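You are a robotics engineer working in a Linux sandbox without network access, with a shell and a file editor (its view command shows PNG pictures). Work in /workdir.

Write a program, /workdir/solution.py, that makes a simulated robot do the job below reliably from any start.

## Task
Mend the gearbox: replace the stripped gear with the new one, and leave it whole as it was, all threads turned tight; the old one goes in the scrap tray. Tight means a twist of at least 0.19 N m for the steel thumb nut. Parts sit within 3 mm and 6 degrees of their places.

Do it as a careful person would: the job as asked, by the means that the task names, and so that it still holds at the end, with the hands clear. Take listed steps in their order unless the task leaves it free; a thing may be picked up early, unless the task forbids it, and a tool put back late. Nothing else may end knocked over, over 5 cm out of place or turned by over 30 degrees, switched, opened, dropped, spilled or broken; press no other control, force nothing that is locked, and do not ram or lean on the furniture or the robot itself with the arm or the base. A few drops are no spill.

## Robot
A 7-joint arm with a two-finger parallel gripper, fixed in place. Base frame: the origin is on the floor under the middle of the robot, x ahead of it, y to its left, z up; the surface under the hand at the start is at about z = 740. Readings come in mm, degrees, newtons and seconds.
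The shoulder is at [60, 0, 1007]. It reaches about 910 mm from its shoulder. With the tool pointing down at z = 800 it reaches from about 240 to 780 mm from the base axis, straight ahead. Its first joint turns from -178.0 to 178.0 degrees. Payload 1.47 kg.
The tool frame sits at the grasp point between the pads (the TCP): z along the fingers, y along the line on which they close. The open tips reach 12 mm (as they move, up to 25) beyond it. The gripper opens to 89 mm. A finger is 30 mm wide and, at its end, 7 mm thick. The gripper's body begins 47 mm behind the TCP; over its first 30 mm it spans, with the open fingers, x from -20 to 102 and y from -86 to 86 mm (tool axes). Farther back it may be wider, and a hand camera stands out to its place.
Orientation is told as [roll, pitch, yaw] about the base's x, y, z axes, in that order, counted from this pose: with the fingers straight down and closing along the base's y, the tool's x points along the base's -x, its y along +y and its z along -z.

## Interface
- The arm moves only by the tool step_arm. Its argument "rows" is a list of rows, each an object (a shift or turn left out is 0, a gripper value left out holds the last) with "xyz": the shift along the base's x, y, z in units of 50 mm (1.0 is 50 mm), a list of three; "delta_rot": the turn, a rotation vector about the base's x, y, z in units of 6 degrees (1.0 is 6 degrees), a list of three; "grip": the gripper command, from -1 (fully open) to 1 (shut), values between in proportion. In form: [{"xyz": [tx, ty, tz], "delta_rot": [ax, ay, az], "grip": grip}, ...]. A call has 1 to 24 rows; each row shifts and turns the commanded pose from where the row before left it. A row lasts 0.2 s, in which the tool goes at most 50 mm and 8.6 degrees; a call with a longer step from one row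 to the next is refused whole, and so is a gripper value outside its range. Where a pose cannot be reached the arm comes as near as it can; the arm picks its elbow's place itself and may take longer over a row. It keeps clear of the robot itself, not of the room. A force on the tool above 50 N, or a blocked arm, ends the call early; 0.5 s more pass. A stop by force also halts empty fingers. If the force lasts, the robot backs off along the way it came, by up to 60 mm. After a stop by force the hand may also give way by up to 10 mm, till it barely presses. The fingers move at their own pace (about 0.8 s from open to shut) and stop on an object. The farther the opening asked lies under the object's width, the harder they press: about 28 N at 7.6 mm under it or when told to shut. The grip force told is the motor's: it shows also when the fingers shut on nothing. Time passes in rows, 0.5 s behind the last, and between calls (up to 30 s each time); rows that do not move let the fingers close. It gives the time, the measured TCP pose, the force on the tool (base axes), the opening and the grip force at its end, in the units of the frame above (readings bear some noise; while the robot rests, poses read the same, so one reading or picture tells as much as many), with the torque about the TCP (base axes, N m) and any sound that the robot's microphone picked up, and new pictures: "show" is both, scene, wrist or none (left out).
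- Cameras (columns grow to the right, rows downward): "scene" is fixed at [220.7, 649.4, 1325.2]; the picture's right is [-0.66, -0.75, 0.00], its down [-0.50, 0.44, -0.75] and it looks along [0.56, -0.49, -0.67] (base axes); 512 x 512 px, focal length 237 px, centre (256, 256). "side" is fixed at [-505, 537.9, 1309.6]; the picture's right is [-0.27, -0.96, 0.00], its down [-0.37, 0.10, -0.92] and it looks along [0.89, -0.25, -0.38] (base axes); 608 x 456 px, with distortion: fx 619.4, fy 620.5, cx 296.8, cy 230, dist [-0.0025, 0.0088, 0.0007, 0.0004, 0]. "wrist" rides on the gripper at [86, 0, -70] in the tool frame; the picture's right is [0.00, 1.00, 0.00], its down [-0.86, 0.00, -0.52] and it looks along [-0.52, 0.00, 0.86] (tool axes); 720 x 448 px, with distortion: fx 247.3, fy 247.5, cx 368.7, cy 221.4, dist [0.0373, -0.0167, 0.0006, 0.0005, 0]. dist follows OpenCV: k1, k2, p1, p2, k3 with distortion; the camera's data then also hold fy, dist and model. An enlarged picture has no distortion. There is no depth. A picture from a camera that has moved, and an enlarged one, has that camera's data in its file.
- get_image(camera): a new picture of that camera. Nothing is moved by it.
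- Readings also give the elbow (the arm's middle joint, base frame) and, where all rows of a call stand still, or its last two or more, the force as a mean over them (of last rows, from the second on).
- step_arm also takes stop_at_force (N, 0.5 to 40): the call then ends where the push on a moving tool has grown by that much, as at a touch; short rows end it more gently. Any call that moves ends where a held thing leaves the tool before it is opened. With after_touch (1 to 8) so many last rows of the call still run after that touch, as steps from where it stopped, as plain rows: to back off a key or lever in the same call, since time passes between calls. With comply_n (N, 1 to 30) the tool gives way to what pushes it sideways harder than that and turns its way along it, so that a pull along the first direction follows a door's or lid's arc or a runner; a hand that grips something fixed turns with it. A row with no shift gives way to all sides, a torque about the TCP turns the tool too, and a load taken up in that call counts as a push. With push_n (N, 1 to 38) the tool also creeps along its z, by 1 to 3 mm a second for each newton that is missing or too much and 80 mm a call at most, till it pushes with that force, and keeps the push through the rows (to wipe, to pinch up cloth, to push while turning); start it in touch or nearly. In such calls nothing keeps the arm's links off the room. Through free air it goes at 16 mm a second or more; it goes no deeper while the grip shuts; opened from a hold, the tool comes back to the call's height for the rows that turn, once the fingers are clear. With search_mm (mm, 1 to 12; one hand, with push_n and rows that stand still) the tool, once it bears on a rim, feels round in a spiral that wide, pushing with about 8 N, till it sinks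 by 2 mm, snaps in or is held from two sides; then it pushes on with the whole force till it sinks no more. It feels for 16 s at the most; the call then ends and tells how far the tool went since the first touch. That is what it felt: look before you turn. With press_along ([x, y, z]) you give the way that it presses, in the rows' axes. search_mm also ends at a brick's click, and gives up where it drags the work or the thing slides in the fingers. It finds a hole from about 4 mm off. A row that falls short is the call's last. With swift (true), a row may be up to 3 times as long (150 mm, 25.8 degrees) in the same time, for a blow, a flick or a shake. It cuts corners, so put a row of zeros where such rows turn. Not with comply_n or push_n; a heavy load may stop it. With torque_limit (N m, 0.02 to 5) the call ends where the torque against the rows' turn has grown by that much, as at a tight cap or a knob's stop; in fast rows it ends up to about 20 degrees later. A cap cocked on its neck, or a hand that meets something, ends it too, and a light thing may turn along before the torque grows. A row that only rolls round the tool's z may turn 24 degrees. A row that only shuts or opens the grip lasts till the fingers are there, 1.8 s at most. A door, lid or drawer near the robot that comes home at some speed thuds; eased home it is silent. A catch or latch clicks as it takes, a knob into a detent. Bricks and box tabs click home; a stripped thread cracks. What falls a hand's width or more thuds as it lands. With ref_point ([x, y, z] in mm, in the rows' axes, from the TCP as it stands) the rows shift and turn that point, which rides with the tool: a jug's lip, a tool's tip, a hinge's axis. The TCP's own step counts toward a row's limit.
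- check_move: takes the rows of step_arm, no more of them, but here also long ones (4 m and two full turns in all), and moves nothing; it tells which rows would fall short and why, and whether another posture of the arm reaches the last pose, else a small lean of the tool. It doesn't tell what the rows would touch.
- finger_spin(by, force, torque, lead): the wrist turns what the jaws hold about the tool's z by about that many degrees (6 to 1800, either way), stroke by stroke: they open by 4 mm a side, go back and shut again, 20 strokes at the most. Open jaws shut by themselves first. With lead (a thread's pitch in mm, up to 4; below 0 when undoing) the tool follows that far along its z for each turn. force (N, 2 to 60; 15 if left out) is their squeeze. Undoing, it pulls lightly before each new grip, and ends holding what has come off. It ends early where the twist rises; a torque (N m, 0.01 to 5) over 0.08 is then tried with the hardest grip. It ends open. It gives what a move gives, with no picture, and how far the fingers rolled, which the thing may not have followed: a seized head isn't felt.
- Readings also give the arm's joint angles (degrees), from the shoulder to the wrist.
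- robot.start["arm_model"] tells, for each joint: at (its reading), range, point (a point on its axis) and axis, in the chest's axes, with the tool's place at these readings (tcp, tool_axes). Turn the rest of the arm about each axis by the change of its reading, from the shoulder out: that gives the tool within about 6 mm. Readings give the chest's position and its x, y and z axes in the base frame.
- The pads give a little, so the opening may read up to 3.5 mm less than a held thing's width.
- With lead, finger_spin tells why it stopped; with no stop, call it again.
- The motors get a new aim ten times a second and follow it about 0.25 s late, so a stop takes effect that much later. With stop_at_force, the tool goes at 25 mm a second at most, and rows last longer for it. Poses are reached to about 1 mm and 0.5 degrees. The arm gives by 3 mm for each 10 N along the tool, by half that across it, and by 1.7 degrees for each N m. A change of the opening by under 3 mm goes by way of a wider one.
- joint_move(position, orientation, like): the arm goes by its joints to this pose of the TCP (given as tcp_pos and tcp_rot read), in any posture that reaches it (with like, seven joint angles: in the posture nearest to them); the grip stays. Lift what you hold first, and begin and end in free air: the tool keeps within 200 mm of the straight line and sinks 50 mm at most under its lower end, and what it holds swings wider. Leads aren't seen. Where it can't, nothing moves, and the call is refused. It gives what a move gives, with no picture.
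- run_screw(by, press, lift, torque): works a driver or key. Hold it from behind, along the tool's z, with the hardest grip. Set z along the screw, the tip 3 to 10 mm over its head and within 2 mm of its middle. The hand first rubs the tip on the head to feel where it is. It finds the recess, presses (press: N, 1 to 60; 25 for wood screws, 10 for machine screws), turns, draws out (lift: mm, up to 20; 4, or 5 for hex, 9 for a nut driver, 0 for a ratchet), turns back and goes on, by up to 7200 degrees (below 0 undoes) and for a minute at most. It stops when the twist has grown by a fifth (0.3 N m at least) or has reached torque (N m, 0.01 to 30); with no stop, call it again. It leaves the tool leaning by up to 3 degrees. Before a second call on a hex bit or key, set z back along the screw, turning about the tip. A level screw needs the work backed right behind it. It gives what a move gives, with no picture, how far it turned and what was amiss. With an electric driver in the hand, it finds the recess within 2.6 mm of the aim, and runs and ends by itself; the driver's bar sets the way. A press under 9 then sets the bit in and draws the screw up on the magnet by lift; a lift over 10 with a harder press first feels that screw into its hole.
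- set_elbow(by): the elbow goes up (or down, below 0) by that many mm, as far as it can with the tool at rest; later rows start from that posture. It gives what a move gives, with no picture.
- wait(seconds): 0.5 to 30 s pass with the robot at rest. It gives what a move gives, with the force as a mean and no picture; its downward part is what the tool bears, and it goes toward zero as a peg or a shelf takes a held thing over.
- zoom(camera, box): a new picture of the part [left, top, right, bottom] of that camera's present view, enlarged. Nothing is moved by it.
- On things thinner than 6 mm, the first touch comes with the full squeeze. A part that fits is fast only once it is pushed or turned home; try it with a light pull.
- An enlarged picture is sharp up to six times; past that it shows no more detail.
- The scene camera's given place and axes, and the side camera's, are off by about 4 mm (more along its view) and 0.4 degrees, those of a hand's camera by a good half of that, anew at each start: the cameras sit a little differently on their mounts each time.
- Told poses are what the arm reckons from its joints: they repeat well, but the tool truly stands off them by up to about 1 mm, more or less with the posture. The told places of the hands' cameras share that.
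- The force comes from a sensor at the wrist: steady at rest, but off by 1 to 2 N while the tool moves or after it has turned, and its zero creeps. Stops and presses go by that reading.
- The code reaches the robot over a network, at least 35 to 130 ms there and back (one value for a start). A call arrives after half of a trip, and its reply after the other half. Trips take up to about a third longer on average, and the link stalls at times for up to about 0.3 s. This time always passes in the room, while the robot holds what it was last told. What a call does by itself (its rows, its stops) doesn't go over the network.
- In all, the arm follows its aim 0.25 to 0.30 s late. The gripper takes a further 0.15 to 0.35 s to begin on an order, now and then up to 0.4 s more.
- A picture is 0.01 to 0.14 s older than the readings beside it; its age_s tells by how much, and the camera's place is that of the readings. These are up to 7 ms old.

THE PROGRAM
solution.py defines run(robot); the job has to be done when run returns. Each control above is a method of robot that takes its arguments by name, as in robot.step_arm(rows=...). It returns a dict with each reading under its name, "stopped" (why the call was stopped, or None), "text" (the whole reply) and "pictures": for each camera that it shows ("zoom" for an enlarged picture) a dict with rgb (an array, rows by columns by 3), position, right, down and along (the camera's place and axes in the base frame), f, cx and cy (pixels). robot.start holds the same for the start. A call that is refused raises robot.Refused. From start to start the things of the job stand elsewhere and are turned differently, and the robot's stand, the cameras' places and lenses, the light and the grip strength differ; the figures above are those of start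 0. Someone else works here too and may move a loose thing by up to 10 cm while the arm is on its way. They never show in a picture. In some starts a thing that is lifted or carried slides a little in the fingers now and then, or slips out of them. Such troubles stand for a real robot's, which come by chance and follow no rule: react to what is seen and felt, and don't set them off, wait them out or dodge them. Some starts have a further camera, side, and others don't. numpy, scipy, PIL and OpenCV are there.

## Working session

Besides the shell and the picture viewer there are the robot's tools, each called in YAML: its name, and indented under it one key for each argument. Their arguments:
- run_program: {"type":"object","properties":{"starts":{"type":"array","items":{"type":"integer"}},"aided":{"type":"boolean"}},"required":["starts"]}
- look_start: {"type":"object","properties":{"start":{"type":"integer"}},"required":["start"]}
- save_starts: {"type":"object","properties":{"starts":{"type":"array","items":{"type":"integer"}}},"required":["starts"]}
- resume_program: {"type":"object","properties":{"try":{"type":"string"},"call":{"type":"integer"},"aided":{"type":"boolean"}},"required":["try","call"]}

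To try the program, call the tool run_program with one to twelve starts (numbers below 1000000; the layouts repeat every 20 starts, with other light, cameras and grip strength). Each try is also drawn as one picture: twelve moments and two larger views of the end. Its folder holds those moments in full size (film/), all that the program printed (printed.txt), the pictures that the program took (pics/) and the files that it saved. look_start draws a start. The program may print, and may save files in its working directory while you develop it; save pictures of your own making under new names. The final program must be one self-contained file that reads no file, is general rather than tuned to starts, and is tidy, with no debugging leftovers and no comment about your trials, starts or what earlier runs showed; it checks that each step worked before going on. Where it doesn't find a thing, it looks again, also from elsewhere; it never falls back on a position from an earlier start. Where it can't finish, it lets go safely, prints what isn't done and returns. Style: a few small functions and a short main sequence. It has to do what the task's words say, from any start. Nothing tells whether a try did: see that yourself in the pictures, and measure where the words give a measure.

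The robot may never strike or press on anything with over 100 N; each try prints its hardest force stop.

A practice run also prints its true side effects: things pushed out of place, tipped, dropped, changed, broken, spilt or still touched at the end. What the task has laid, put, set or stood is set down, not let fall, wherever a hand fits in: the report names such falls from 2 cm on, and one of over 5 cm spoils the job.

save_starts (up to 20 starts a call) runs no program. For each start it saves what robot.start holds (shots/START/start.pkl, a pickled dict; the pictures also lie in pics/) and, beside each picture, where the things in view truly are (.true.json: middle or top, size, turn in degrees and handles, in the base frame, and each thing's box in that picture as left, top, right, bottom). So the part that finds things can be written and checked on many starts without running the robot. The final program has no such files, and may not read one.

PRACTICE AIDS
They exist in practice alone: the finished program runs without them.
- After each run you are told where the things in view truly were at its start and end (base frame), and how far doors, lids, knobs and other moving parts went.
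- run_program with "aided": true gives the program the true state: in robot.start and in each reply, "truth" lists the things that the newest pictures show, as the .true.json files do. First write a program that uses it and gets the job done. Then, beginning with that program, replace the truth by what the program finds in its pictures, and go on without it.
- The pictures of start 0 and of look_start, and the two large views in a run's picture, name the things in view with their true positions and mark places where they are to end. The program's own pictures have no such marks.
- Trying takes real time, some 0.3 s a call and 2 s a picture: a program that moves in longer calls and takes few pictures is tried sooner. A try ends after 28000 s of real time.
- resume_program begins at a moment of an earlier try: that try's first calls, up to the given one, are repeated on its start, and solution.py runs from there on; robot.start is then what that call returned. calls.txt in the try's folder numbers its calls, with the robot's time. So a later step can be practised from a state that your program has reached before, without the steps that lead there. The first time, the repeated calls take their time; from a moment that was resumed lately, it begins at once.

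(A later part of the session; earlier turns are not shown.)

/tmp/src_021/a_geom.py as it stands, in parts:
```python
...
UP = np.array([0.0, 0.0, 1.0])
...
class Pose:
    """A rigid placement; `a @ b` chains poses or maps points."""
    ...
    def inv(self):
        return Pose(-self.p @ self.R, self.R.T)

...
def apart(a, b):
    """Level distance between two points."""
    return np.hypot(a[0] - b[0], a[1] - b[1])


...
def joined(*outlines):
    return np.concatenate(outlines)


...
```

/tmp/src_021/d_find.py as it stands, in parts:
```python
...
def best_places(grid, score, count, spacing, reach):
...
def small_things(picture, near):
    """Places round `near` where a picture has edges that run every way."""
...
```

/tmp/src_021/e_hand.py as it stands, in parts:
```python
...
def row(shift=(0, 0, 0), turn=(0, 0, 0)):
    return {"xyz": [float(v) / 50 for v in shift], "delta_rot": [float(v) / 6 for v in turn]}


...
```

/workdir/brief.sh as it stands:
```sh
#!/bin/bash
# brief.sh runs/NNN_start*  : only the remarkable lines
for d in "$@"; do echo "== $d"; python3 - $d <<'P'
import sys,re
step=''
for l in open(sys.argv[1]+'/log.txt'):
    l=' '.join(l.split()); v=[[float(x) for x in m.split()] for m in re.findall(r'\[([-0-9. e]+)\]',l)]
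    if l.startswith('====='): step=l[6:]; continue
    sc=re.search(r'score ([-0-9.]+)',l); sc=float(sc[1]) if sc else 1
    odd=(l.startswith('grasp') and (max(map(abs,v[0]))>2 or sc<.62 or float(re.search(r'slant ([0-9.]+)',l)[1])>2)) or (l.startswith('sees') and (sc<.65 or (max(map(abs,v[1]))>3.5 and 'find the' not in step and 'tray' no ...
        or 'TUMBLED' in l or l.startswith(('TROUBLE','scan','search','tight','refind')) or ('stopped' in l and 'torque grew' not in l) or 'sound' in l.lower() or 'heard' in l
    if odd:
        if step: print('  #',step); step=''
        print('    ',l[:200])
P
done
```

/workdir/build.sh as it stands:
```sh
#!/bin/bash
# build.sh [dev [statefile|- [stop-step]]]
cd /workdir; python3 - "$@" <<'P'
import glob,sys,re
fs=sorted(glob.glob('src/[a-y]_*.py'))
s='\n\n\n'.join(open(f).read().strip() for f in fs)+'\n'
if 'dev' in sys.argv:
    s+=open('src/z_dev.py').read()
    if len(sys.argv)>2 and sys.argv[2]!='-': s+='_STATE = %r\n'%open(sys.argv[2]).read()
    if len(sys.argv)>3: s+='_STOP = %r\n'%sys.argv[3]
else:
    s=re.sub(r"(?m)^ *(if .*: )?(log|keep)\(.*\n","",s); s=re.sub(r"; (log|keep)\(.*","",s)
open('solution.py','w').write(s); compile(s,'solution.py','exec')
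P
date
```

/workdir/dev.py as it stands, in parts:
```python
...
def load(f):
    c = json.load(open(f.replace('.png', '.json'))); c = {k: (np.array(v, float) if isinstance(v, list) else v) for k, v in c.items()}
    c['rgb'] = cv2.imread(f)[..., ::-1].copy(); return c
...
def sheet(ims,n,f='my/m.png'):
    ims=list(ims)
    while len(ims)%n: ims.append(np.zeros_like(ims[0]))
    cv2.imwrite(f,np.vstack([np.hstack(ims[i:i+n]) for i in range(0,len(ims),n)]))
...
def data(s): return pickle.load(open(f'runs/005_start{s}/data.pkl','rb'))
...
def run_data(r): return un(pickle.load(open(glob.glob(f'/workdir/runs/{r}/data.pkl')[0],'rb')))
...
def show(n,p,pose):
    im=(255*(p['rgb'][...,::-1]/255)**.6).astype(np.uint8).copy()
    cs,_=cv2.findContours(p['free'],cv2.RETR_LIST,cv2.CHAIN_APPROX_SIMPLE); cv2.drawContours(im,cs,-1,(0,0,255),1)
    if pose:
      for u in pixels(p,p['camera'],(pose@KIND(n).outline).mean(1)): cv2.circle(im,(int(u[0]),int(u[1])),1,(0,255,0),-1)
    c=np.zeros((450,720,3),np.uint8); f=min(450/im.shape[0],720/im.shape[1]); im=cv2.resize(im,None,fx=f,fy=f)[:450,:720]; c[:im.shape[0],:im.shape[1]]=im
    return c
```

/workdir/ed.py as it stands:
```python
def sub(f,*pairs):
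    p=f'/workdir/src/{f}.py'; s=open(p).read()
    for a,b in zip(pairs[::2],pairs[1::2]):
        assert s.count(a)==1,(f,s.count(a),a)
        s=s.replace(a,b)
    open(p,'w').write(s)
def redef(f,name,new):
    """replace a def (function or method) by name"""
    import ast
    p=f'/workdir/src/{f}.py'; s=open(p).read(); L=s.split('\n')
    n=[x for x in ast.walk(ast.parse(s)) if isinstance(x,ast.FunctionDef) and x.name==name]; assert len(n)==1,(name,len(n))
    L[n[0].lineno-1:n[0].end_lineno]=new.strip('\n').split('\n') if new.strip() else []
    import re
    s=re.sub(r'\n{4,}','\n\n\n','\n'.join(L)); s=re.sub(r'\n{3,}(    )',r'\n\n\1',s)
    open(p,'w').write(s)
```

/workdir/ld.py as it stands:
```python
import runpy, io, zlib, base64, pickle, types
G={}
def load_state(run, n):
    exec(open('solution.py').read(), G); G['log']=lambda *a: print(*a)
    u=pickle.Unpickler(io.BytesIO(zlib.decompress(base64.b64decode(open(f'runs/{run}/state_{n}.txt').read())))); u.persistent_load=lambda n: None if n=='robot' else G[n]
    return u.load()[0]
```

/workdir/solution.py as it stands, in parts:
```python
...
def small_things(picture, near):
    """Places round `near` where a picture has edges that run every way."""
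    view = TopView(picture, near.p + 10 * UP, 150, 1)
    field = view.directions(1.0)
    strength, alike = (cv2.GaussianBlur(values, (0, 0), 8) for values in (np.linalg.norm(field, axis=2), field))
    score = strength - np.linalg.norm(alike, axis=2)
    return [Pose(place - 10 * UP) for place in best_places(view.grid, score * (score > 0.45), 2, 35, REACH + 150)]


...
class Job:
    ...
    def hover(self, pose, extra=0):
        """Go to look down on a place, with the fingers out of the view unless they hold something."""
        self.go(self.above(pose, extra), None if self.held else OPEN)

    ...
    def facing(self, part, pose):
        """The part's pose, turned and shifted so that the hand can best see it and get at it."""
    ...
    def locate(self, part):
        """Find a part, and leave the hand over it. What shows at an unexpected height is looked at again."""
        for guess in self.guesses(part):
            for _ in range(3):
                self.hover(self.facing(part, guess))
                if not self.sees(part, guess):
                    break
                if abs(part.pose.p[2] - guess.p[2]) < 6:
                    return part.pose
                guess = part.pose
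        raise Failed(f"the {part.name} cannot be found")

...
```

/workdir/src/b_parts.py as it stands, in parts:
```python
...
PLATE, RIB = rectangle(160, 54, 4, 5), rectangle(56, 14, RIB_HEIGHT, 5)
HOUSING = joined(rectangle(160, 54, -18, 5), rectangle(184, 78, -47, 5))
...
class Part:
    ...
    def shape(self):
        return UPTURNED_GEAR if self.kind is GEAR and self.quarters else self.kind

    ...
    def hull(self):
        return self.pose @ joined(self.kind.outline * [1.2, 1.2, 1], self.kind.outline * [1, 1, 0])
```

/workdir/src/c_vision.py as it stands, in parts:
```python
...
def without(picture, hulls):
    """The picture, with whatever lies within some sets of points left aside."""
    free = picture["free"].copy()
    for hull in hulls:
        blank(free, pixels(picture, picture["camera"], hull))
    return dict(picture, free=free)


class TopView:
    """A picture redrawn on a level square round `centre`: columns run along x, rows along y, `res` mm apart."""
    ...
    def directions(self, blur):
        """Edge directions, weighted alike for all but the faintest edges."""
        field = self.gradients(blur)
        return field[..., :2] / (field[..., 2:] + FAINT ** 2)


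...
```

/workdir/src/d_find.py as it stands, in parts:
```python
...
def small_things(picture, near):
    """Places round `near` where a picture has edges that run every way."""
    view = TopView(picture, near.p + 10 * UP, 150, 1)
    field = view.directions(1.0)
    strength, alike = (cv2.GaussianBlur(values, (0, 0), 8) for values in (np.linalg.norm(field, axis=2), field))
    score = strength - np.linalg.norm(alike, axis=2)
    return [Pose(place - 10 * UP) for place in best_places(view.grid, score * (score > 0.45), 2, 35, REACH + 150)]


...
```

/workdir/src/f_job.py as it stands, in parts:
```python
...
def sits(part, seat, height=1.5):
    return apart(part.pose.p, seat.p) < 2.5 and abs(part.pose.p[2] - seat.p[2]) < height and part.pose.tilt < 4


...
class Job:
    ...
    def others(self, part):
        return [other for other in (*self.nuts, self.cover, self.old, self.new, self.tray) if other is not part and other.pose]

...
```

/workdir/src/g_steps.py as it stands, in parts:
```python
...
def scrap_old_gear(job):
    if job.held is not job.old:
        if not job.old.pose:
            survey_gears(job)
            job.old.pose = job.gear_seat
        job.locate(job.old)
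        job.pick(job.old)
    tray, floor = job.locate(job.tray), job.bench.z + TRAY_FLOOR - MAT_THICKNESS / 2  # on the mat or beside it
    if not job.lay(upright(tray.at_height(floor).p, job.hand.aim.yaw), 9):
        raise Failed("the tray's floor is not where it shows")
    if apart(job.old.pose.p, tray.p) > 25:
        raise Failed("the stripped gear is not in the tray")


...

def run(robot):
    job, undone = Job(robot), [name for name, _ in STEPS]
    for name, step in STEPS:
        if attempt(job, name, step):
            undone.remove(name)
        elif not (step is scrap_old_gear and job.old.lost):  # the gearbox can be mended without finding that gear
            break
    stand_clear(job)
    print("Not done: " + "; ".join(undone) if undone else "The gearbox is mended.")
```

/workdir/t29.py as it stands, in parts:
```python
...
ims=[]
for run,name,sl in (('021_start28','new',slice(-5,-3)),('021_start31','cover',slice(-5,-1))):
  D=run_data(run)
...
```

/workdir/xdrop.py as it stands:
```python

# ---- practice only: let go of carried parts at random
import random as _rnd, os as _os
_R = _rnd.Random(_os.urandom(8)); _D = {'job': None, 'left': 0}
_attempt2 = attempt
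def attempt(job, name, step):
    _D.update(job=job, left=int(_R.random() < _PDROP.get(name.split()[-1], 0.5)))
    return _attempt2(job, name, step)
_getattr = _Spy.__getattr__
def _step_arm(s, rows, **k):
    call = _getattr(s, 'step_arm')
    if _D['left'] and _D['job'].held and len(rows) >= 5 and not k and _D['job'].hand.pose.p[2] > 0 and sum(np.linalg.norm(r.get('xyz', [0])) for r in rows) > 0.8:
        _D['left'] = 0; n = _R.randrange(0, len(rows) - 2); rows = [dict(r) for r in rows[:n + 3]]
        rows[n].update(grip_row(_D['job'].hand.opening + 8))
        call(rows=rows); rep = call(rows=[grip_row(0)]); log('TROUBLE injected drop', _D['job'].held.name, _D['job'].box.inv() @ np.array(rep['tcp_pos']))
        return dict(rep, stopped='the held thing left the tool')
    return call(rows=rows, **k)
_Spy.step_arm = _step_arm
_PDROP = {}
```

View /workdir/my/m.png

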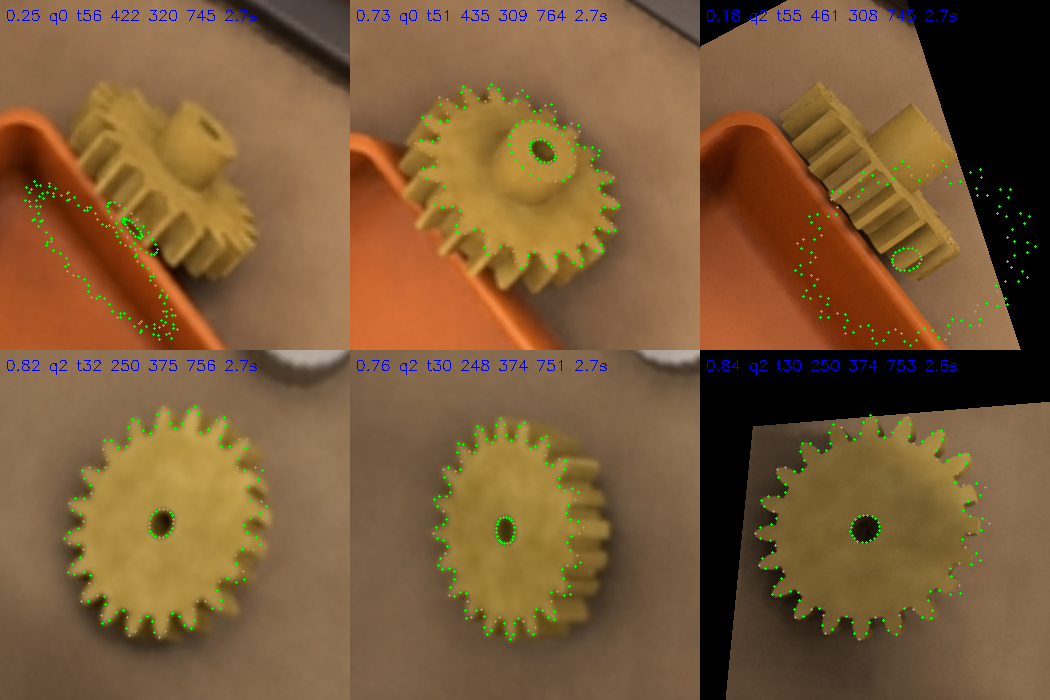

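```bash
cd /workdir && ls runs/013_start17/state* runs/013_start13/state*; grep -h "injected" runs/013_start13/log.txt; cat > t32.py <<'P'
exec(open('ld.py').read())
import numpy as np, cv2, glob
ims=[]
for run,n,name in (('013_start2',94,'old'),('013_start17',None,'old'),('021_start28',122,'new'),('013_start13',None,'new')):
    n=n or max(int(f.split('_')[-1][:-4]) for f in glob.glob(f'runs/{run}/state*'))
    job=load_state(run,n); globals().update({k:v for k,v in G.items() if k not in('run',)})
    def un(x):
        if isinstance(x,dict) and x.get('_cls')=='Pose': return Pose(x['p'],x['R'])
        if isinstance(x,dict): return {k:un(v) for k,v in x.items()}
        if isinstance(x,list): return [un(v) for v in x]
        return x
    D=un(pickle.load(open(f'runs/{run}/data.pkl','rb'))); part=getattr(job,name)
    for o in job.others(None): o.quarters=0
    for p,near in D['scan'][-2:]:
        pic=without(p,[job.box @ joined(HOUSING, PLATE)] + [o.hull for o in job.others(part)])
        view = TopView(pic, near.p + 10 * UP, 150, 1); field = view.directions(1.0); row=[view.rgb[...,::-1]*view.seen[...,None]]
        for s in (8,14):
            strength, alike = (cv2.GaussianBlur(values, (0, 0), s) for values in (np.linalg.norm(field, axis=2), field))
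            score = strength - np.linalg.norm(alike, axis=2); im=np.dstack([score*400]*3).clip(0,255).astype(np.uint8).copy()
            for q in best_places(view.grid,score,3,35,900):
                u,v=(q-view.corner)[:2].astype(int); cv2.putText(im,'%.2f'%score[v,u],(u,v),0,.4,(0,0,255),1)
            row.append(im)
        ims.append(cv2.resize(np.hstack(row).astype(np.uint8),None,fx=.75,fy=.75))
while len(ims)%2: ims.append(ims[0]*0)
cv2.imwrite('my/m.png',np.vstack([np.hstack(ims[i:i+2]) for i in range(0,len(ims),2)]))
P
python3 t32.py
```

```text
runs/013_start13/state_0.txt
runs/013_start13/state_117.txt
runs/013_start13/state_146.txt
runs/013_start13/state_160.txt
runs/013_start13/state_187.txt
runs/013_start13/state_20.txt
runs/013_start13/state_22.txt
runs/013_start13/state_231.txt
runs/013_start13/state_247.txt
runs/013_start17/state_0.txt
runs/013_start17/state_102.txt
runs/013_start17/state_20.txt
runs/013_start17/state_22.txt
runs/013_start17/state_51.txt
runs/013_start17/state_76.txt
    TROUBLE injected drop thumb nut [-155.58   21.33    8.9 ]
    TROUBLE injected drop stripped gear [-62.36 192.82 110.4 ]
    TROUBLE injected drop new gear [101.18  86.41  65.5 ]
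    TROUBLE injected drop thumb nut [-157.06  -86.38   65.4 ]
```

View /workdir/my/m.png

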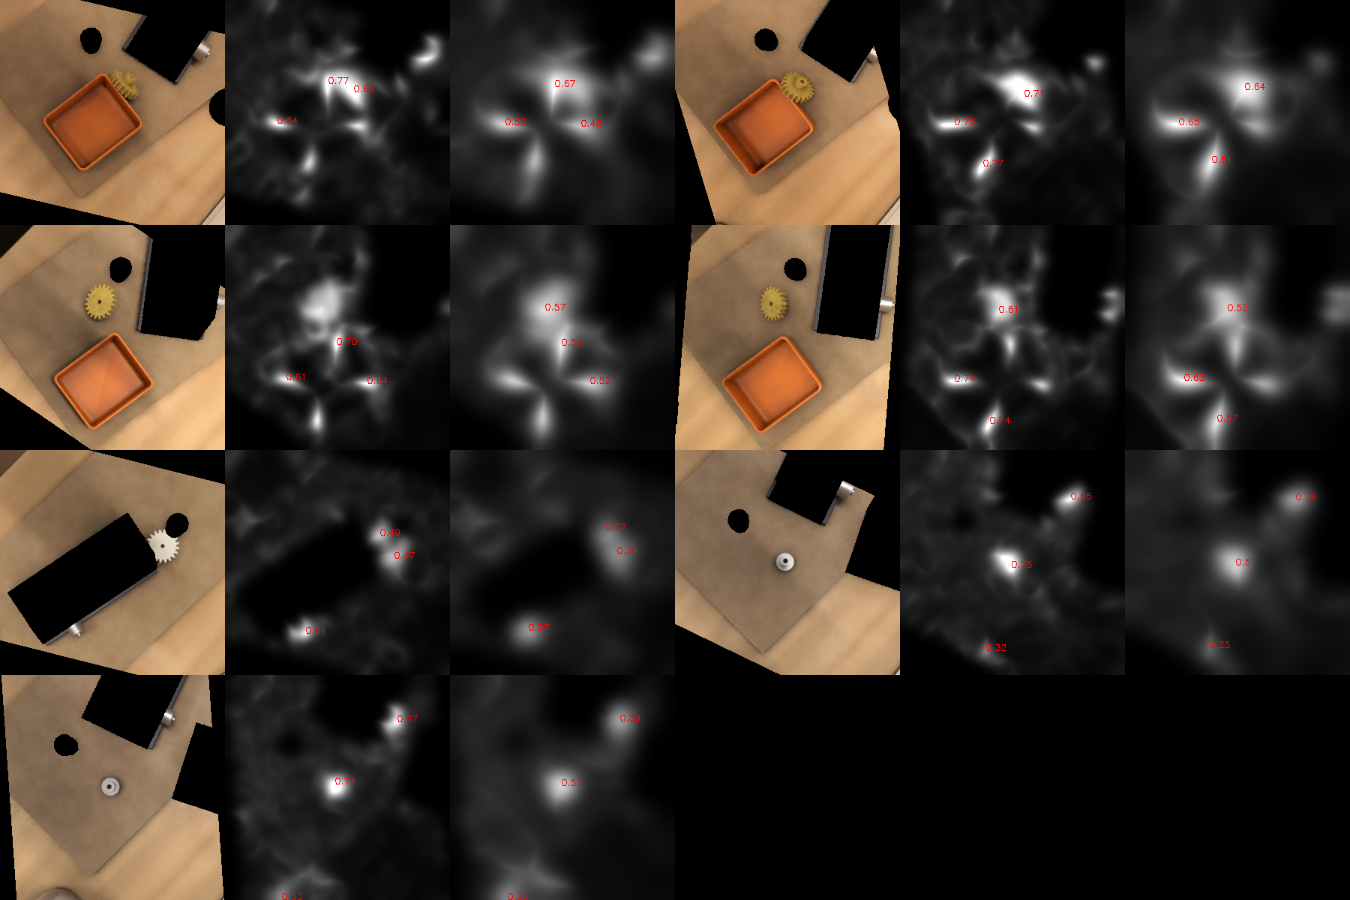

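```bash
cd /workdir && python3 - <<'P'
from ed import *
sub('d_find',"score * (score > 0.45), 2, 35","score * (score > 0.42), 3, 35")
sub('f_job',"                self.hover(self.facing(part, guess))\n","                self.hover(self.facing(part, guess) @ Pose(70 * UP))\n")
P
./build.sh dev - "tighten the first nut" && cat xdrop.py >> solution.py && echo "_PDROP = {'nut': 0.3, 'tray': 0.6, 'gear': 0.7, 'cover': 0.35}" >> solution.py
```

```text
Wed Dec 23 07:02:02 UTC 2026
```

run_program:
  starts: [0,1,2,4,6,7,14,19]

```text
start 0: the program ran to its end; ended at 563 s after 265 calls; force stops 0; side effects: none; picture: runs/023_start0/film.png
truly, at the start (base frame, mm): gearbox housing middle [564.0, 287.0, 784.0], turned -35.0 degrees; large gear middle [588.0, 263.0, 796.0], turned -35.0 degrees; new gear middle [734.0, 144.0, 759.0], turned 57.0 degrees; gear cover middle [561.0, 282.0, 815.0], turned -35.0 degrees; steel thumb nut middle [504.0, 322.0, 817.0], turned -35.0 degrees; steel thumb nut middle [617.0, 242.0, 817.0], turned -35.0 degrees; scrap top [426.0, 409.0, 755.0], turned 98.0 degrees; scrap tray middle [426.0, 409.0, 765.0], turned 98.0 degrees; brown work mat middle [527.0, 286.0, 745.0], turned -45.0 degrees
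truly, at the end (base frame, mm): gearbox housing middle [564.0, 287.0, 784.0], turned -35.0 degrees; large gear middle [588.0, 263.0, 796.0], turned -34.0 degrees; new gear middle [551.0, 289.0, 796.0], turned 162.0 degrees; gear cover middle [561.0, 283.0, 815.0], turned -35.0 degrees; steel thumb nut middle [422.0, 298.0, 758.0], turned 109.0 degrees; steel thumb nut middle [617.0, 243.0, 822.0], turned -11.0 degrees; stripped gear middle [427.0, 411.0, 763.0], turned 10.0 degrees; scrap top [426.0, 409.0, 755.0], turned 98.0 degrees; brown work mat middle [527.0, 287.0, 745.0], turned -45.0 degrees; scrap tray middle [426.0, 409.0, 765.0], turned 98.0 degrees; gearbox leaflet middle [807.0, 469.0, 873.0], turned -34.0 degrees; folded blue t-shirt middle [988.0, 100.0, 771.0], turned -44.0 degrees; folded blue t-shirt middle [991.0, 110.0, 750.0], turned -46.0 degrees
take off the cover: a move was cut short
The cover has slipped out of the fingers.
take off the cover: something is in the way of the cover
lay the stripped gear in the scrap tray: a move was cut short
The stripped gear has slipped out of the fingers.
fit the new gear: a move was cut short
The new gear has slipped out of the fingers.
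fit the cover: a move was cut short
The cover has slipped out of the fingers.
start the first nut: a move was cut short
The thumb nut has slipped out of the fingers.
start the first nut: a move was cut short

start 1: the program ran to its end; ended at 321 s after 149 calls; force stops 0; side effects: none; picture: runs/023_start1/film.png
truly, at the start (base frame, mm): gearbox housing middle [312.0, 323.0, 784.0], turned -62.0 degrees; brass pinion middle [287.0, 359.0, 796.0], turned -62.0 degrees; large gear middle [322.0, 291.0, 796.0], turned -62.0 degrees; new gear middle [366.0, 466.0, 759.0], turned 53.0 degrees; gear cover middle [307.0, 320.0, 815.0], turned -62.0 degrees; steel thumb nut middle [275.0, 381.0, 817.0], turned -62.0 degrees; steel thumb nut middle [339.0, 259.0, 817.0], turned -62.0 degrees; stripped gear middle [303.0, 330.0, 796.0], turned -62.0 degrees; scrap top [455.0, 425.0, 752.0], turned -117.0 degrees; brown work mat middle [349.0, 328.0, 745.0], turned -45.0 degrees
truly, at the end (base frame, mm): gearbox housing middle [312.0, 322.0, 784.0], turned -62.0 degrees; brass pinion middle [286.0, 359.0, 796.0], turned -62.0 degrees; large gear middle [322.0, 290.0, 796.0], turned -62.0 degrees; new gear middle [366.0, 466.0, 759.0], turned 53.0 degrees; gear cover middle [456.0, 254.0, 760.0], turned -62.0 degrees; steel thumb nut middle [187.0, 424.0, 758.0], turned 68.0 degrees; steel thumb nut middle [396.0, 199.0, 758.0], turned 63.0 degrees; stripped gear middle [478.0, 436.0, 758.0], turned -90.0 degrees; scrap top [455.0, 433.0, 752.0], turned -121.0 degrees; scrap tray middle [456.0, 434.0, 761.0], turned -121.0 degrees; gearbox leaflet middle [642.0, 528.0, 873.0], turned -46.0 degrees; brown work mat middle [349.0,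 328.0, 745.0], turned -45.0 degrees
lay the stripped gear in the scrap tray: a move was cut short
The stripped gear has slipped out of the fingers.
lay the stripped gear in the scrap tray: the stripped gear is not in the tray
lay the stripped gear in the scrap tray: something is in the way of the stripped gear
lay the stripped gear in the scrap tray: something is in the way of the stripped gear
lay the stripped gear in the scrap tray: something is in the way of the stripped gear
Not done: lay the stripped gear in the scrap tray; fit the new gear; fit the cover; start the first nut; tighten the first nut; start the second nut; tighten the second nut

start 2: the program ran to its end; ended at 509 s after 244 calls; force stops 0; side effects: none; picture: runs/023_start2/film.png
truly, at the start (base frame, mm): gearbox housing middle [527.0, 205.0, 784.0], turned -57.0 degrees; brass pinion middle [498.0, 239.0, 796.0], turned -57.0 degrees; large gear middle [540.0, 174.0, 796.0], turned -57.0 degrees; new gear middle [585.0, 329.0, 748.0], turned 112.0 degrees; gear cover middle [522.0, 202.0, 815.0], turned -57.0 degrees; steel thumb nut middle [484.0, 260.0, 817.0], turned -57.0 degrees; steel thumb nut middle [560.0, 144.0, 817.0], turned -57.0 degrees; stripped gear middle [517.0, 212.0, 796.0], turned -57.0 degrees; scrap top [396.0, 358.0, 755.0], turned -37.0 degrees; brown work mat middle [525.0, 189.0, 745.0], turned -37.0 degrees
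truly, at the end (base frame, mm): gearbox housing middle [526.0, 205.0, 784.0], turned -57.0 degrees; brass pinion middle [498.0, 239.0, 796.0], turned -57.0 degrees; large gear middle [539.0, 174.0, 796.0], turned -57.0 degrees; new gear middle [515.0, 211.0, 796.0], turned -3.0 degrees; gear cover middle [521.0, 202.0, 815.0], turned -58.0 degrees; steel thumb nut middle [393.0, 235.0, 758.0], turned 70.0 degrees; steel thumb nut middle [559.0, 143.0, 822.0], turned 82.0 degrees; stripped gear middle [396.0, 360.0, 763.0], turned -32.0 degrees; scrap top [396.0, 358.0, 755.0], turned -37.0 degrees; brown work mat middle [525.0, 190.0, 745.0], turned -37.0 degrees; scrap tray middle [396.0, 358.0, 765.0], turned -37.0 degrees; gearbox leaflet middle [666.0, 503.0, 873.0], turned -51.0 degrees; folded blue t-shirt middle [953.0, -6.0, 771.0], turned -44.0 degrees; folded blue t-shirt middle [956.0, 3.0, 750.0], turned -46.0 degrees
take off the first nut: a move was cut short
The thumb nut has slipped out of the fingers.
fit the new gear: a move was cut short
The new gear has slipped out of the fingers.
fit the cover: a move was cut short
The cover has slipped out of the fingers.

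start 4: the program ran to its end; ended at 683 s after 307 calls; force stops 0; side effects: none; picture: runs/023_start4/film.png
truly, at the start (base frame, mm): gearbox housing middle [439.0, 194.0, 784.0], turned -38.0 degrees; brass pinion middle [400.0, 216.0, 796.0], turned -38.0 degrees; large gear middle [461.0, 169.0, 796.0], turned -38.0 degrees; new gear middle [622.0, 276.0, 755.0], turned -48.0 degrees; gear cover middle [435.0, 189.0, 815.0], turned -38.0 degrees; steel thumb nut middle [381.0, 232.0, 817.0], turned -38.0 degrees; steel thumb nut middle [489.0, 146.0, 817.0], turned -38.0 degrees; stripped gear middle [427.0, 197.0, 796.0], turned -38.0 degrees; scrap top [484.0, 364.0, 755.0], turned -96.0 degrees; red t-shirt middle [241.0, 731.0, 779.0], its own corners (two of the hem, then the upper outer ends) [[302.0, 707.0, 745.0], [233.0, 709.0, 745.0], [174.0, 815.0, 745.0], [252.0, 777.0, 745.0]], the middle of its top edge [243.0, 755.0, 823.0], 17% lying open; white basket middle [219.0, 735.0, 770.0], turned -45.0 degrees; scrap tray middle [484.0, 364.0, 765.0], turned -96.0 degrees; brown work mat middle [437.0, 254.0, 745.0], turned -42.0 degrees
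truly, at the end (base frame, mm): gearbox housing middle [438.0, 193.0, 784.0], turned -39.0 degrees; brass pinion middle [400.0, 216.0, 796.0], turned -39.0 degrees; large gear middle [460.0, 168.0, 796.0], turned -39.0 degrees; new gear middle [425.0, 196.0, 796.0], turned -147.0 degrees; gear cover middle [434.0, 189.0, 815.0], turned -39.0 degrees; steel thumb nut middle [341.0, 322.0, 758.0], turned 91.0 degrees; steel thumb nut middle [488.0, 145.0, 822.0], turned 20.0 degrees; stripped gear middle [506.0, 251.0, 762.0], turned 145.0 degrees; scrap top [484.0, 364.0, 755.0], turned -96.0 degrees; brown work mat middle [437.0, 255.0, 745.0], turned -42.0 degrees; scrap tray middle [484.0, 364.0, 765.0], turned -96.0 degrees; gearbox leaflet middle [661.0, 507.0, 873.0], turned -44.0 degrees; folded blue t-shirt middle [882.0, 65.0, 771.0], turned -44.0 degrees; folded blue t-shirt middle [885.0, 74.0, 750.0], turned -46.0 degrees
take off the cover: a move was cut short
The cover has slipped out of the fingers.
lay the stripped gear in the scrap tray: a move was cut short
The stripped gear has slipped out of the fingers.
lay the stripped gear in the scrap tray: the stripped gear cannot be found
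lay the stripped gear in the scrap tray: the stripped gear cannot be found
lay the stripped gear in the scrap tray: the stripped gear cannot be found
lay the stripped gear in the scrap tray: the stripped gear cannot be found

start 6: the program ran to its end; ended at 448 s after 220 calls; force stops 0; side effects: none; picture: runs/023_start6/film.png
truly, at the start (base frame, mm): gearbox housing middle [473.0, 355.0, 784.0], turned -102.0 degrees; brass pinion middle [476.0, 399.0, 796.0], turned -102.0 degrees; large gear middle [460.0, 324.0, 796.0], turned -102.0 degrees; new gear middle [564.0, 531.0, 748.0], turned 42.0 degrees; gear cover middle [467.0, 356.0, 815.0], turned -102.0 degrees; steel thumb nut middle [481.0, 423.0, 817.0], turned -102.0 degrees; steel thumb nut middle [453.0, 288.0, 817.0], turned -102.0 degrees; stripped gear middle [471.0, 367.0, 796.0], turned -102.0 degrees; scrap top [406.0, 528.0, 755.0], turned 102.0 degrees; scrap tray middle [406.0, 528.0, 765.0], turned 102.0 degrees; brown work mat middle [459.0, 377.0, 745.0], turned -48.0 degrees
truly, at the end (base frame, mm): gearbox housing middle [472.0, 355.0, 784.0], turned -102.0 degrees; brass pinion middle [475.0, 399.0, 796.0], turned -102.0 degrees; large gear middle [460.0, 324.0, 796.0], turned -102.0 degrees; new gear middle [469.0, 367.0, 796.0], turned -83.0 degrees; gear cover middle [466.0, 355.0, 815.0], turned -102.0 degrees; steel thumb nut middle [480.0, 424.0, 822.0], turned -170.0 degrees; steel thumb nut middle [536.0, 254.0, 758.0], turned 18.0 degrees; stripped gear middle [407.0, 527.0, 763.0], turned -88.0 degrees; scrap top [406.0, 528.0, 755.0], turned 102.0 degrees; brown work mat middle [459.0, 377.0, 745.0], turned -48.0 degrees; scrap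 tray middle [406.0, 528.0, 765.0], turned 102.0 degrees; gearbox leaflet middle [677.0, 672.0, 873.0], turned -56.0 degrees
take off the cover: a move was cut short
The cover has slipped out of the fingers.
fit the new gear: a move was cut short
The new gear has slipped out of the fingers.

start 7: the program ran to its end; ended at 479 s after 228 calls; force stops 0; side effects: none; picture: runs/023_start7/film.png
truly, at the start (base frame, mm): gearbox housing middle [396.0, 304.0, 784.0], turned -47.0 degrees; brass pinion middle [362.0, 332.0, 796.0], turned -47.0 degrees; large gear middle [414.0, 276.0, 796.0], turned -47.0 degrees; new gear middle [552.0, 258.0, 758.0], turned 3.0 degrees; gear cover middle [392.0, 300.0, 815.0], turned -47.0 degrees; steel thumb nut middle [345.0, 351.0, 817.0], turned -47.0 degrees; steel thumb nut middle [439.0, 250.0, 817.0], turned -47.0 degrees; stripped gear middle [385.0, 309.0, 796.0], turned -47.0 degrees; scrap top [266.0, 429.0, 755.0], turned -43.0 degrees; brown work mat middle [378.0, 248.0, 745.0], turned -43.0 degrees; gearbox leaflet middle [652.0, 436.0, 873.0], turned -53.0 degrees
truly, at the end (base frame, mm): gearbox housing middle [396.0, 304.0, 784.0], turned -47.0 degrees; brass pinion middle [361.0, 332.0, 796.0], turned -46.0 degrees; large gear middle [414.0, 276.0, 796.0], turned -47.0 degrees; new gear middle [384.0, 308.0, 796.0], turned -66.0 degrees; gear cover middle [392.0, 300.0, 815.0], turned -47.0 degrees; steel thumb nut middle [317.0, 224.0, 758.0], turned -101.0 degrees; steel thumb nut middle [439.0, 249.0, 822.0], turned 25.0 degrees; stripped gear middle [268.0, 430.0, 763.0], turned -22.0 degrees; scrap top [266.0, 429.0, 755.0], turned -43.0 degrees; brown work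 mat middle [378.0, 248.0, 745.0], turned -43.0 degrees; scrap tray middle [266.0, 429.0, 765.0], turned -43.0 degrees; gearbox leaflet middle [652.0, 436.0, 873.0], turned -53.0 degrees
take off the second nut: a move was cut short
The thumb nut has slipped out of the fingers.

start 14: the program ran to its end; ended at 461 s after 223 calls; force stops 0; side effects: none; picture: runs/023_start14/film.png
truly, at the start (base frame, mm): gearbox housing middle [465.0, 309.0, 784.0], turned -31.0 degrees; brass pinion middle [424.0, 327.0, 796.0], turned -31.0 degrees; large gear middle [490.0, 287.0, 796.0], turned -31.0 degrees; new gear middle [633.0, 183.0, 759.0], turned -143.0 degrees; gear cover middle [462.0, 304.0, 815.0], turned -31.0 degrees; steel thumb nut middle [403.0, 340.0, 817.0], turned -31.0 degrees; steel thumb nut middle [521.0, 268.0, 817.0], turned -31.0 degrees; stripped gear middle [452.0, 311.0, 796.0], turned -31.0 degrees; scrap top [422.0, 498.0, 755.0], turned -51.0 degrees; brown work mat middle [509.0, 304.0, 745.0], turned -51.0 degrees
truly, at the end (base frame, mm): gearbox housing middle [464.0, 308.0, 784.0], turned -32.0 degrees; brass pinion middle [424.0, 327.0, 796.0], turned -32.0 degrees; large gear middle [489.0, 286.0, 796.0], turned -32.0 degrees; new gear middle [451.0, 309.0, 796.0], turned 148.0 degrees; gear cover middle [461.0, 304.0, 815.0], turned -32.0 degrees; steel thumb nut middle [345.0, 383.0, 758.0], turned 170.0 degrees; steel thumb nut middle [520.0, 267.0, 822.0], turned 23.0 degrees; stripped gear middle [422.0, 500.0, 763.0], turned -16.0 degrees; scrap top [423.0, 498.0, 755.0], turned -51.0 degrees; brown work mat middle [509.0, 304.0, 745.0], turned -51.0 degrees; scrap tray middle [423.0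, 498.0, 765.0], turned -51.0 degrees; gearbox leaflet middle [716.0, 527.0, 873.0], turned -45.0 degrees
take off the second nut: a move was cut short
The thumb nut has slipped out of the fingers.
take off the second nut: something is in the way of the thumb nut
take off the second nut: a move was cut short
The thumb nut has slipped out of the fingers.
lay the stripped gear in the scrap tray: a move was cut short
The stripped gear has slipped out of the fingers.
fit the cover: a move was cut short
The cover has slipped out of the fingers.

start 19: the program ran to its end; ended at 478 s after 231 calls; force stops 0; side effects: none; picture: runs/023_start19/film.png
truly, at the start (base frame, mm): gearbox housing middle [475.0, 315.0, 784.0], turned -40.0 degrees; brass pinion middle [437.0, 338.0, 796.0], turned -40.0 degrees; large gear middle [496.0, 289.0, 796.0], turned -40.0 degrees; new gear middle [632.0, 197.0, 759.0], turned -46.0 degrees; gear cover middle [471.0, 310.0, 815.0], turned -40.0 degrees; steel thumb nut middle [418.0, 354.0, 817.0], turned -40.0 degrees; steel thumb nut middle [524.0, 266.0, 817.0], turned -40.0 degrees; stripped gear middle [463.0, 318.0, 796.0], turned -40.0 degrees; scrap top [326.0, 435.0, 755.0], turned -41.0 degrees; brown work mat middle [445.0, 260.0, 745.0], turned -41.0 degrees
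truly, at the end (base frame, mm): gearbox housing middle [475.0, 314.0, 784.0], turned -40.0 degrees; brass pinion middle [437.0, 338.0, 796.0], turned -39.0 degrees; large gear middle [496.0, 288.0, 796.0], turned -37.0 degrees; new gear middle [462.0, 317.0, 796.0], turned -97.0 degrees; gear cover middle [471.0, 310.0, 815.0], turned -40.0 degrees; steel thumb nut middle [333.0, 307.0, 758.0], turned 88.0 degrees; steel thumb nut middle [523.0, 265.0, 822.0], turned 30.0 degrees; stripped gear middle [326.0, 435.0, 763.0], turned 139.0 degrees; scrap top [326.0, 436.0, 755.0], turned -41.0 degrees; brown work mat middle [445.0, 260.0, 745.0], turned -41.0 degrees; gearbox leaflet middle [682.0, 453.0, 873.0], turned -32.0 degrees; scrap tray middle [326.0, 436.0, 765.0], turned -41.0 degrees; folded blue t-shirt middle [917.0, 100.0, 771.0], turned -44.0 degrees; folded blue t-shirt middle [920.0, 110.0, 750.0], turned -46.0 degrees
lay the stripped gear in the scrap tray: a move was cut short
The stripped gear has slipped out of the fingers.
fit the new gear: a move was cut short
The new gear has slipped out of the fingers.
```

```bash
cd /workdir && sed -n '/lay the stripped/,$p' runs/023_start1/log.txt | grep -v "^ *off" | sed -n 12,48p | cut -c1-135; echo; ./brief.sh runs/023_start4 | sed -n 7,22p | cut -c1-135; echo;  sed -n '/start the first nut/,$p' runs/023_start0/log.txt | grep -v "^ *off" | sed -n '/injected/,+22p' | cut -c1-135
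```

```text
113 t245 374.5 381.3 870.8 | 0.2 0.4 80.7 F 0.9 -0.3 -0.4 Mz 0.0 w 0.0 23 q7 114
    TROUBLE injected drop stripped gear [-22.87  88.81  65.2 ]
    TROUBLE a move was cut short
114 t249 374.8 381.5 872.2 | -0.1 -0.1 2.6 F 2.3 -0.8 -1.8 Mz 0.0 w 59.6 0 q7 -119
    sees stripped gear [377.91 366.34 753.22] [  3.55 -14.53   2.62] tilt 30.62 score 0.89 TUMBLEDTUMBLED
116 t255 401.7 383.5 872.2 | -0.2 -0.1 -122.4 F 0.3 -0.3 -0.4 Mz 0.01 w 54.9 0 q7 -31
117 t259 401.1 383.3 801.8 | -11.4 -28.6 -122.0 F 0.5 0.6 0.0 Mz 0.01 w 54.9 0 q7 -30 stop_a=10
118 t261 392.0 376.6 783.1 | -11.4 -28.6 -122.0 F 0.3 0.0 0.5 Mz -0.01 w 54.9 0 q7 -30 stop_a=5
119 t263 392.2 376.3 783.5 | -11.3 -28.8 -122.0 F 0.1 0.1 0.2 Mz 0.0 w 41.2 28 q7 -30
120 t265 392.1 376.8 803.4 | -11.3 -28.8 -122.1 F -0.1 -0.2 -0.3 Mz -0.01 w 41.2 27 q7 -29 stop_a=10
121 t270 463.7 466.8 871.8 | 0.0 -0.4 79.0 F -0.2 -0.8 -0.8 Mz 0.0 w 41.2 28 q7 122
    sees scrap tray [455.47 423.01 747.29] [ 0.68 -2.26 -0.81] tilt 6.67 score 0.78 
123 t272 455.5 423.8 872.2 | 0.0 -0.3 78.8 F -0.2 -0.8 -0.8 Mz 0.01 w 41.2 28 q7 117
124 t275 455.7 423.9 820.7 | 0.0 -0.3 78.8 F 0.1 0.1 0.0 Mz 0.0 w 41.2 28 q7 115 stop_a=10
    grasp stripped gear [ 5.85 -0.86  1.11] slant 18.11 score 0.31
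126 t278 455.2 423.8 790.7 | 0.0 -0.3 78.8 F 0.3 0.0 -0.4 Mz 0.01 w 41.2 27 q7 114 stop_a=4
127 t280 456.1 423.8 787.4 | -0.1 -0.3 78.8 F -0.3 0.2 0.6 Mz 0.0 w 41.2 28 q7 114 stop_a=4 TOUCH
    lower [0.58 0.32 3.37]
128 t281 455.0 424.2 787.3 | -0.1 -0.3 78.8 F -0.5 0.1 0.5 Mz -0.01 w 50.4 0 q7 114
129 t282 455.5 423.7 806.8 | -0.1 -0.3 78.8 F -0.2 0.0 -0.4 Mz 0.0 w 50.4 0 q7 114
130 t283 455.4 423.8 872.4 | -0.2 0.0 78.8 F 0.0 0.1 0.4 Mz 0.0 w 60.5 0 q7 117
    sees stripped gear [477.64 436.36 748.22] [21.55 12.93 -4.25] tilt 7.04 score 0.91 TUMBLEDTUMBLED
    TROUBLE the stripped gear is not in the tray
132 t289 483.4 442.6 870.7 | 0.0 0.0 159.3 F -0.8 0.2 0.8 Mz 0.0 w 60.5 0 q7 43
    sees stripped gear [477.65 436.34 747.71] [ 0.01 -0.02 -0.51] tilt 7.39 score 0.89 TUMBLEDTUMBLED
134 t292 482.8 442.9 870.9 | -0.1 0.0 159.4 F -1.1 0.3 0.9 Mz 0.0 w 54.3 0 q7 43
135 t296 481.5 441.5 803.0 | 6.6 -2.8 159.2 F 0.1 0.2 0.0 Mz 0.0 w 54.3 0 q7 44 stop_a=10
136 t298 481.3 441.7 793.7 | 6.1 -2.6 159.3 F -0.3 -0.7 1.3 Mz 0.0 w 54.3 0 q7 43 stop_a=5 TOUCH
    TROUBLE something is in the way of the stripped gear
137 t299 483.5 442.3 870.8 | 0.8 -0.3 159.3 F -0.3 -0.2 -0.1 Mz 0.0 w 60.5 0 q7 43
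    sees stripped gear [477.66 436.4  747.66] [ 0.01  0.06 -0.05] tilt 7.33 score 0.89 TUMBLEDTUMBLED
139 t302 483.6 442.4 870.7 | 0.8 -0.3 159.3 F 0.0 -0.3 0.0 Mz 0.0 w 54.3 0 q7 43
140 t306 482.1 440.7 802.3 | 7.2 -3.2 159.0 F -0.3 0.1 -0.2 Mz 0.01 w 54.3 0 q7 44 stop_a=10
141 t307 481.7 440.1 794.5 | 7.0 -3.1 159.1 F -0.3 -0.1 1.5 Mz 0.0 w 54.3 0 q7 43 stop_a=5 TOUCH
    TROUBLE something is in the way of the stripped gear
142 t309 483.8 442.3 872.0 | 0.4 -0.1 159.2 F 0.4 0.2 0.2 Mz -0.01 w 60.5 0 q7 42
    sees stripped gear [477.74 435.71 747.79] [ 0.08 -0.69  0.13] tilt 7.41 score 0.89 TUMBLEDTUMBLED

     TROUBLE a move was cut short
     sees cover [550.94 200.74 751.1 ] [-25.32 -2.89 0.7 ] tilt 0.31 score 0.89
  # lay the stripped gear in the scrap tray after call 98
     TROUBLE injected drop stripped gear [ 33.86 -86.97 65.8 ]
     TROUBLE a move was cut short
     sees stripped gear [451.13 250.89 746.23] [-10.25 -28.31 -4.17] tilt 55.23 score 0.09 TUMBLEDTUMBLED
     scan [(array([372.63, 217.07, 739.4 ]), 0.21), (array([375.1 , 222.73, 750.4 ]), 0.22), (array([392.17, 196.66, 759.4 ]), 0.22), (
     sees stripped gear [439.42 275.67 765.91] [ 8.04 21.48 15.51] tilt 55.66 score 0.17 TUMBLEDTUMBLED
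     scan [(array([372. , 210.74, 739.4 ]), 0.22), (array([448.69, 155.48, 750.4 ]), 0.25), (array([451.86, 157.93, 759.4 ]), 0.3), (ar
     sees stripped gear [456.52 172.72 784.49] [-4.86 6.83 -2.91] tilt 11.47 score 0.31
     sees stripped gear [450.93 266.33 765.56] [16.55 9.14 15.16] tilt 55.36 score 0.23 TUMBLEDTUMBLED
     refind [ 1.35 1.34 -3.23] -0.04 0.6
     sees stripped gear [607.76 245.62 762.57] [-14.21 -26.11 12.17] tilt 41.44 score 0.12 TUMBLEDTUMBLED
     sees stripped gear [344.09 318.43 765.71] [ 7.12 -7.3 15.31] tilt 10.17 score 0.24 TUMBLEDTUMBLED
     sees stripped gear [528.46 119.99 746.42] [-15.51 19.25 -3.98] tilt 53.2 score 0.15 TUMBLEDTUMBLED
     sees stripped gear [605.8 133.29 760.64] [ 16.83 -12.45 10.24] tilt 27.71 score 0.23 TUMBLEDTUMBLED
```

```bash
cd /workdir && cat > t29.py <<'P'
exec(open('dev.py').read())
import sys
ims=[]
for run,name,a,b in eval(sys.argv[1]):
  D=run_data(run)
  for n,p,g,r,pose,sc in [x for x in D['sees'] if x[0].startswith(name)][a:b]:
    im=cv2.resize(show(n,p,pose),(400,250)); cv2.putText(im,'%.2f z%.0f t%.0f'%(sc,pose.p[2],pose.tilt),(5,20),0,.5,(0,255,255),1); ims.append(im)
sheet(ims,3)
P
python3 t29.py "(('023_start1','str',1,7),('023_start4','str',1,7))"
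```

```text
(no output)
```

View /workdir/my/m.png

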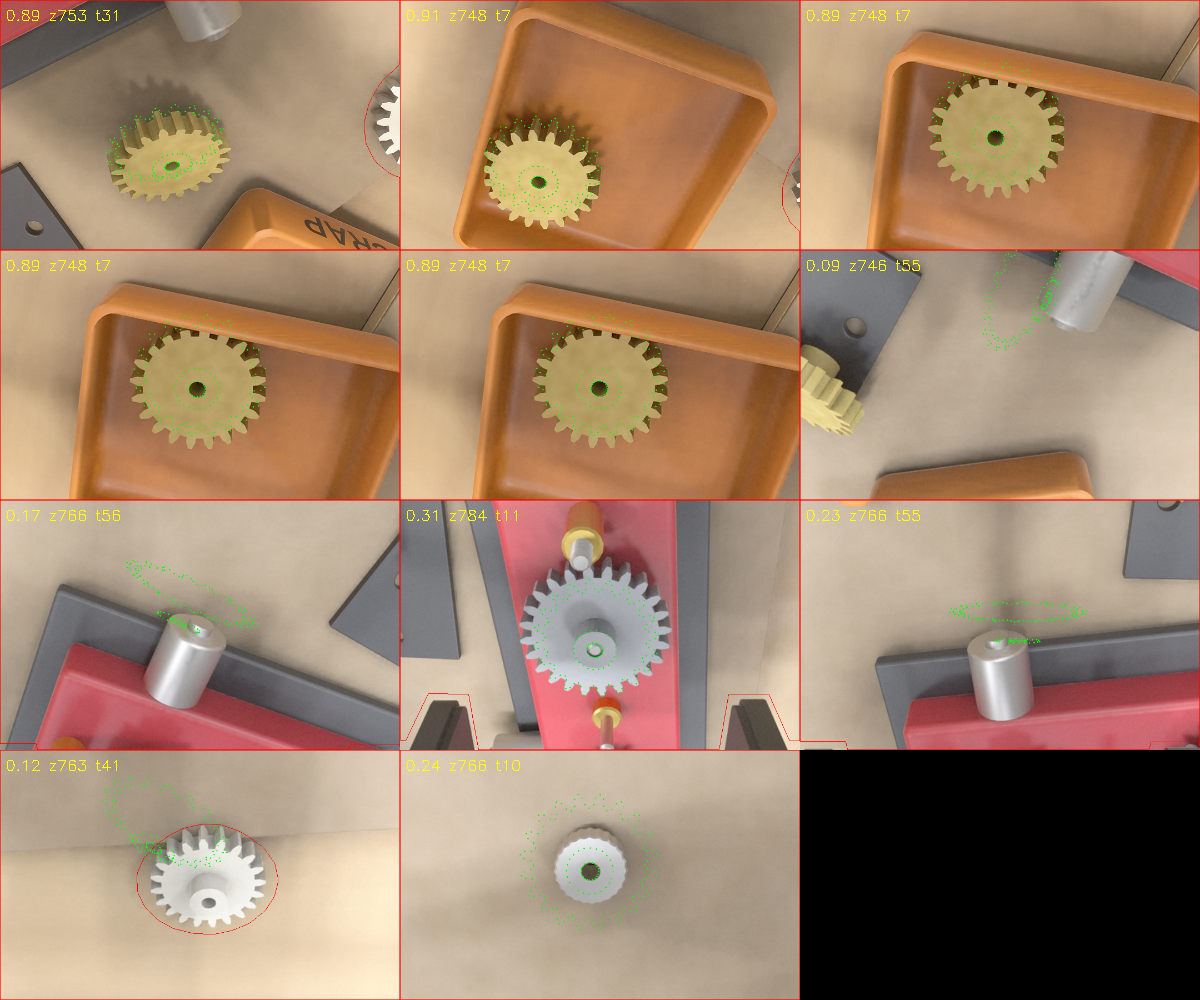

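```bash
cd /workdir && python3 - <<'P'
from ed import *
sub('b_parts',"joined(self.kind.outline * [1.2, 1.2, 1], self.kind.outline * [1, 1, 0])","joined(self.shape.outline * [*(1 + 6 / np.array(self.kind.size)), 1], self.kind.outline * [1, 1, 0])")
sub('d_find',"    score = strength - np.linalg.norm(alike, axis=2)\n","    score = (strength - np.linalg.norm(alike, axis=2)) / np.maximum(shown, 0.5)\n",
"    strength, alike = (cv2.GaussianBlur(values, (0, 0), 8) for values in (np.linalg.norm(field, axis=2), field))",
"    strength, alike, shown = (cv2.GaussianBlur(x, (0, 0), 8) for x in (np.linalg.norm(field, axis=2), field, 1.0 * view.seen))")
sub('g_steps',"    if apart(job.old.pose.p, tray.p) > 25:\n","    if any(abs(tray.inv() @ job.old.pose.p) > [40, 32, 18]):\n",
"        elif not (step is scrap_old_gear and job.old.lost):  # the gearbox can be mended without finding that gear\n",
"        elif not (step is scrap_old_gear and job.old.pose and not sits(job.old, job.gear_seat)):\n",
"def run(robot):\n",'def run(robot):\n    """Do the steps in order. A failed one ends the job, unless it only leaves the stripped gear outside of the tray."""\n')
P
./build.sh dev; python3 - <<'P'
s=open('t32.py').read()
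s=s.replace("(('013_start2',94,'old'),('013_start17',None,'old'),('021_start28',122,'new'),('013_start13',None,'new'))","(('023_start4',98,'old'),('021_start28',122,'new'),('021_start33',224,'nuts[1]'))").replace("getattr(job,name)","eval('job.'+name)")
s=s.replace("score = strength - np.linalg.norm(alike, axis=2);","score = (strength - np.linalg.norm(alike, axis=2))/np.maximum(cv2.GaussianBlur(1.*view.seen,(0,0),s),.5);")
s=s.replace("        view = TopView(pic","        print([x.p for x in small_things(pic,near)])\n        view = TopView(pic")
open('t32.py','w').write(s)
P
python3 t32.py; grep -n "TROUBLE\|=====" runs/023_start0/log.txt | tail -5
```

```text
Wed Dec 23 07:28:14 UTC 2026
[array([427.38, 248.19, 750.4 ]), array([595.38, 285.19, 750.4 ])]
[array([433.38, 257.19, 750.4 ])]
[array([407.11, 474.21, 750.1 ]), array([504.11, 346.21, 750.1 ]), array([524.11, 375.21, 750.1 ])]
[array([559.47, 188.67, 749.6 ]), array([467.47, 390.67, 749.6 ])]
244:    TROUBLE a move was cut short
267:    ===== start the first nut after call 231
278:    TROUBLE a move was cut short
281:    TROUBLE a move was cut short
310:    ===== tighten the first nut after call 265
```

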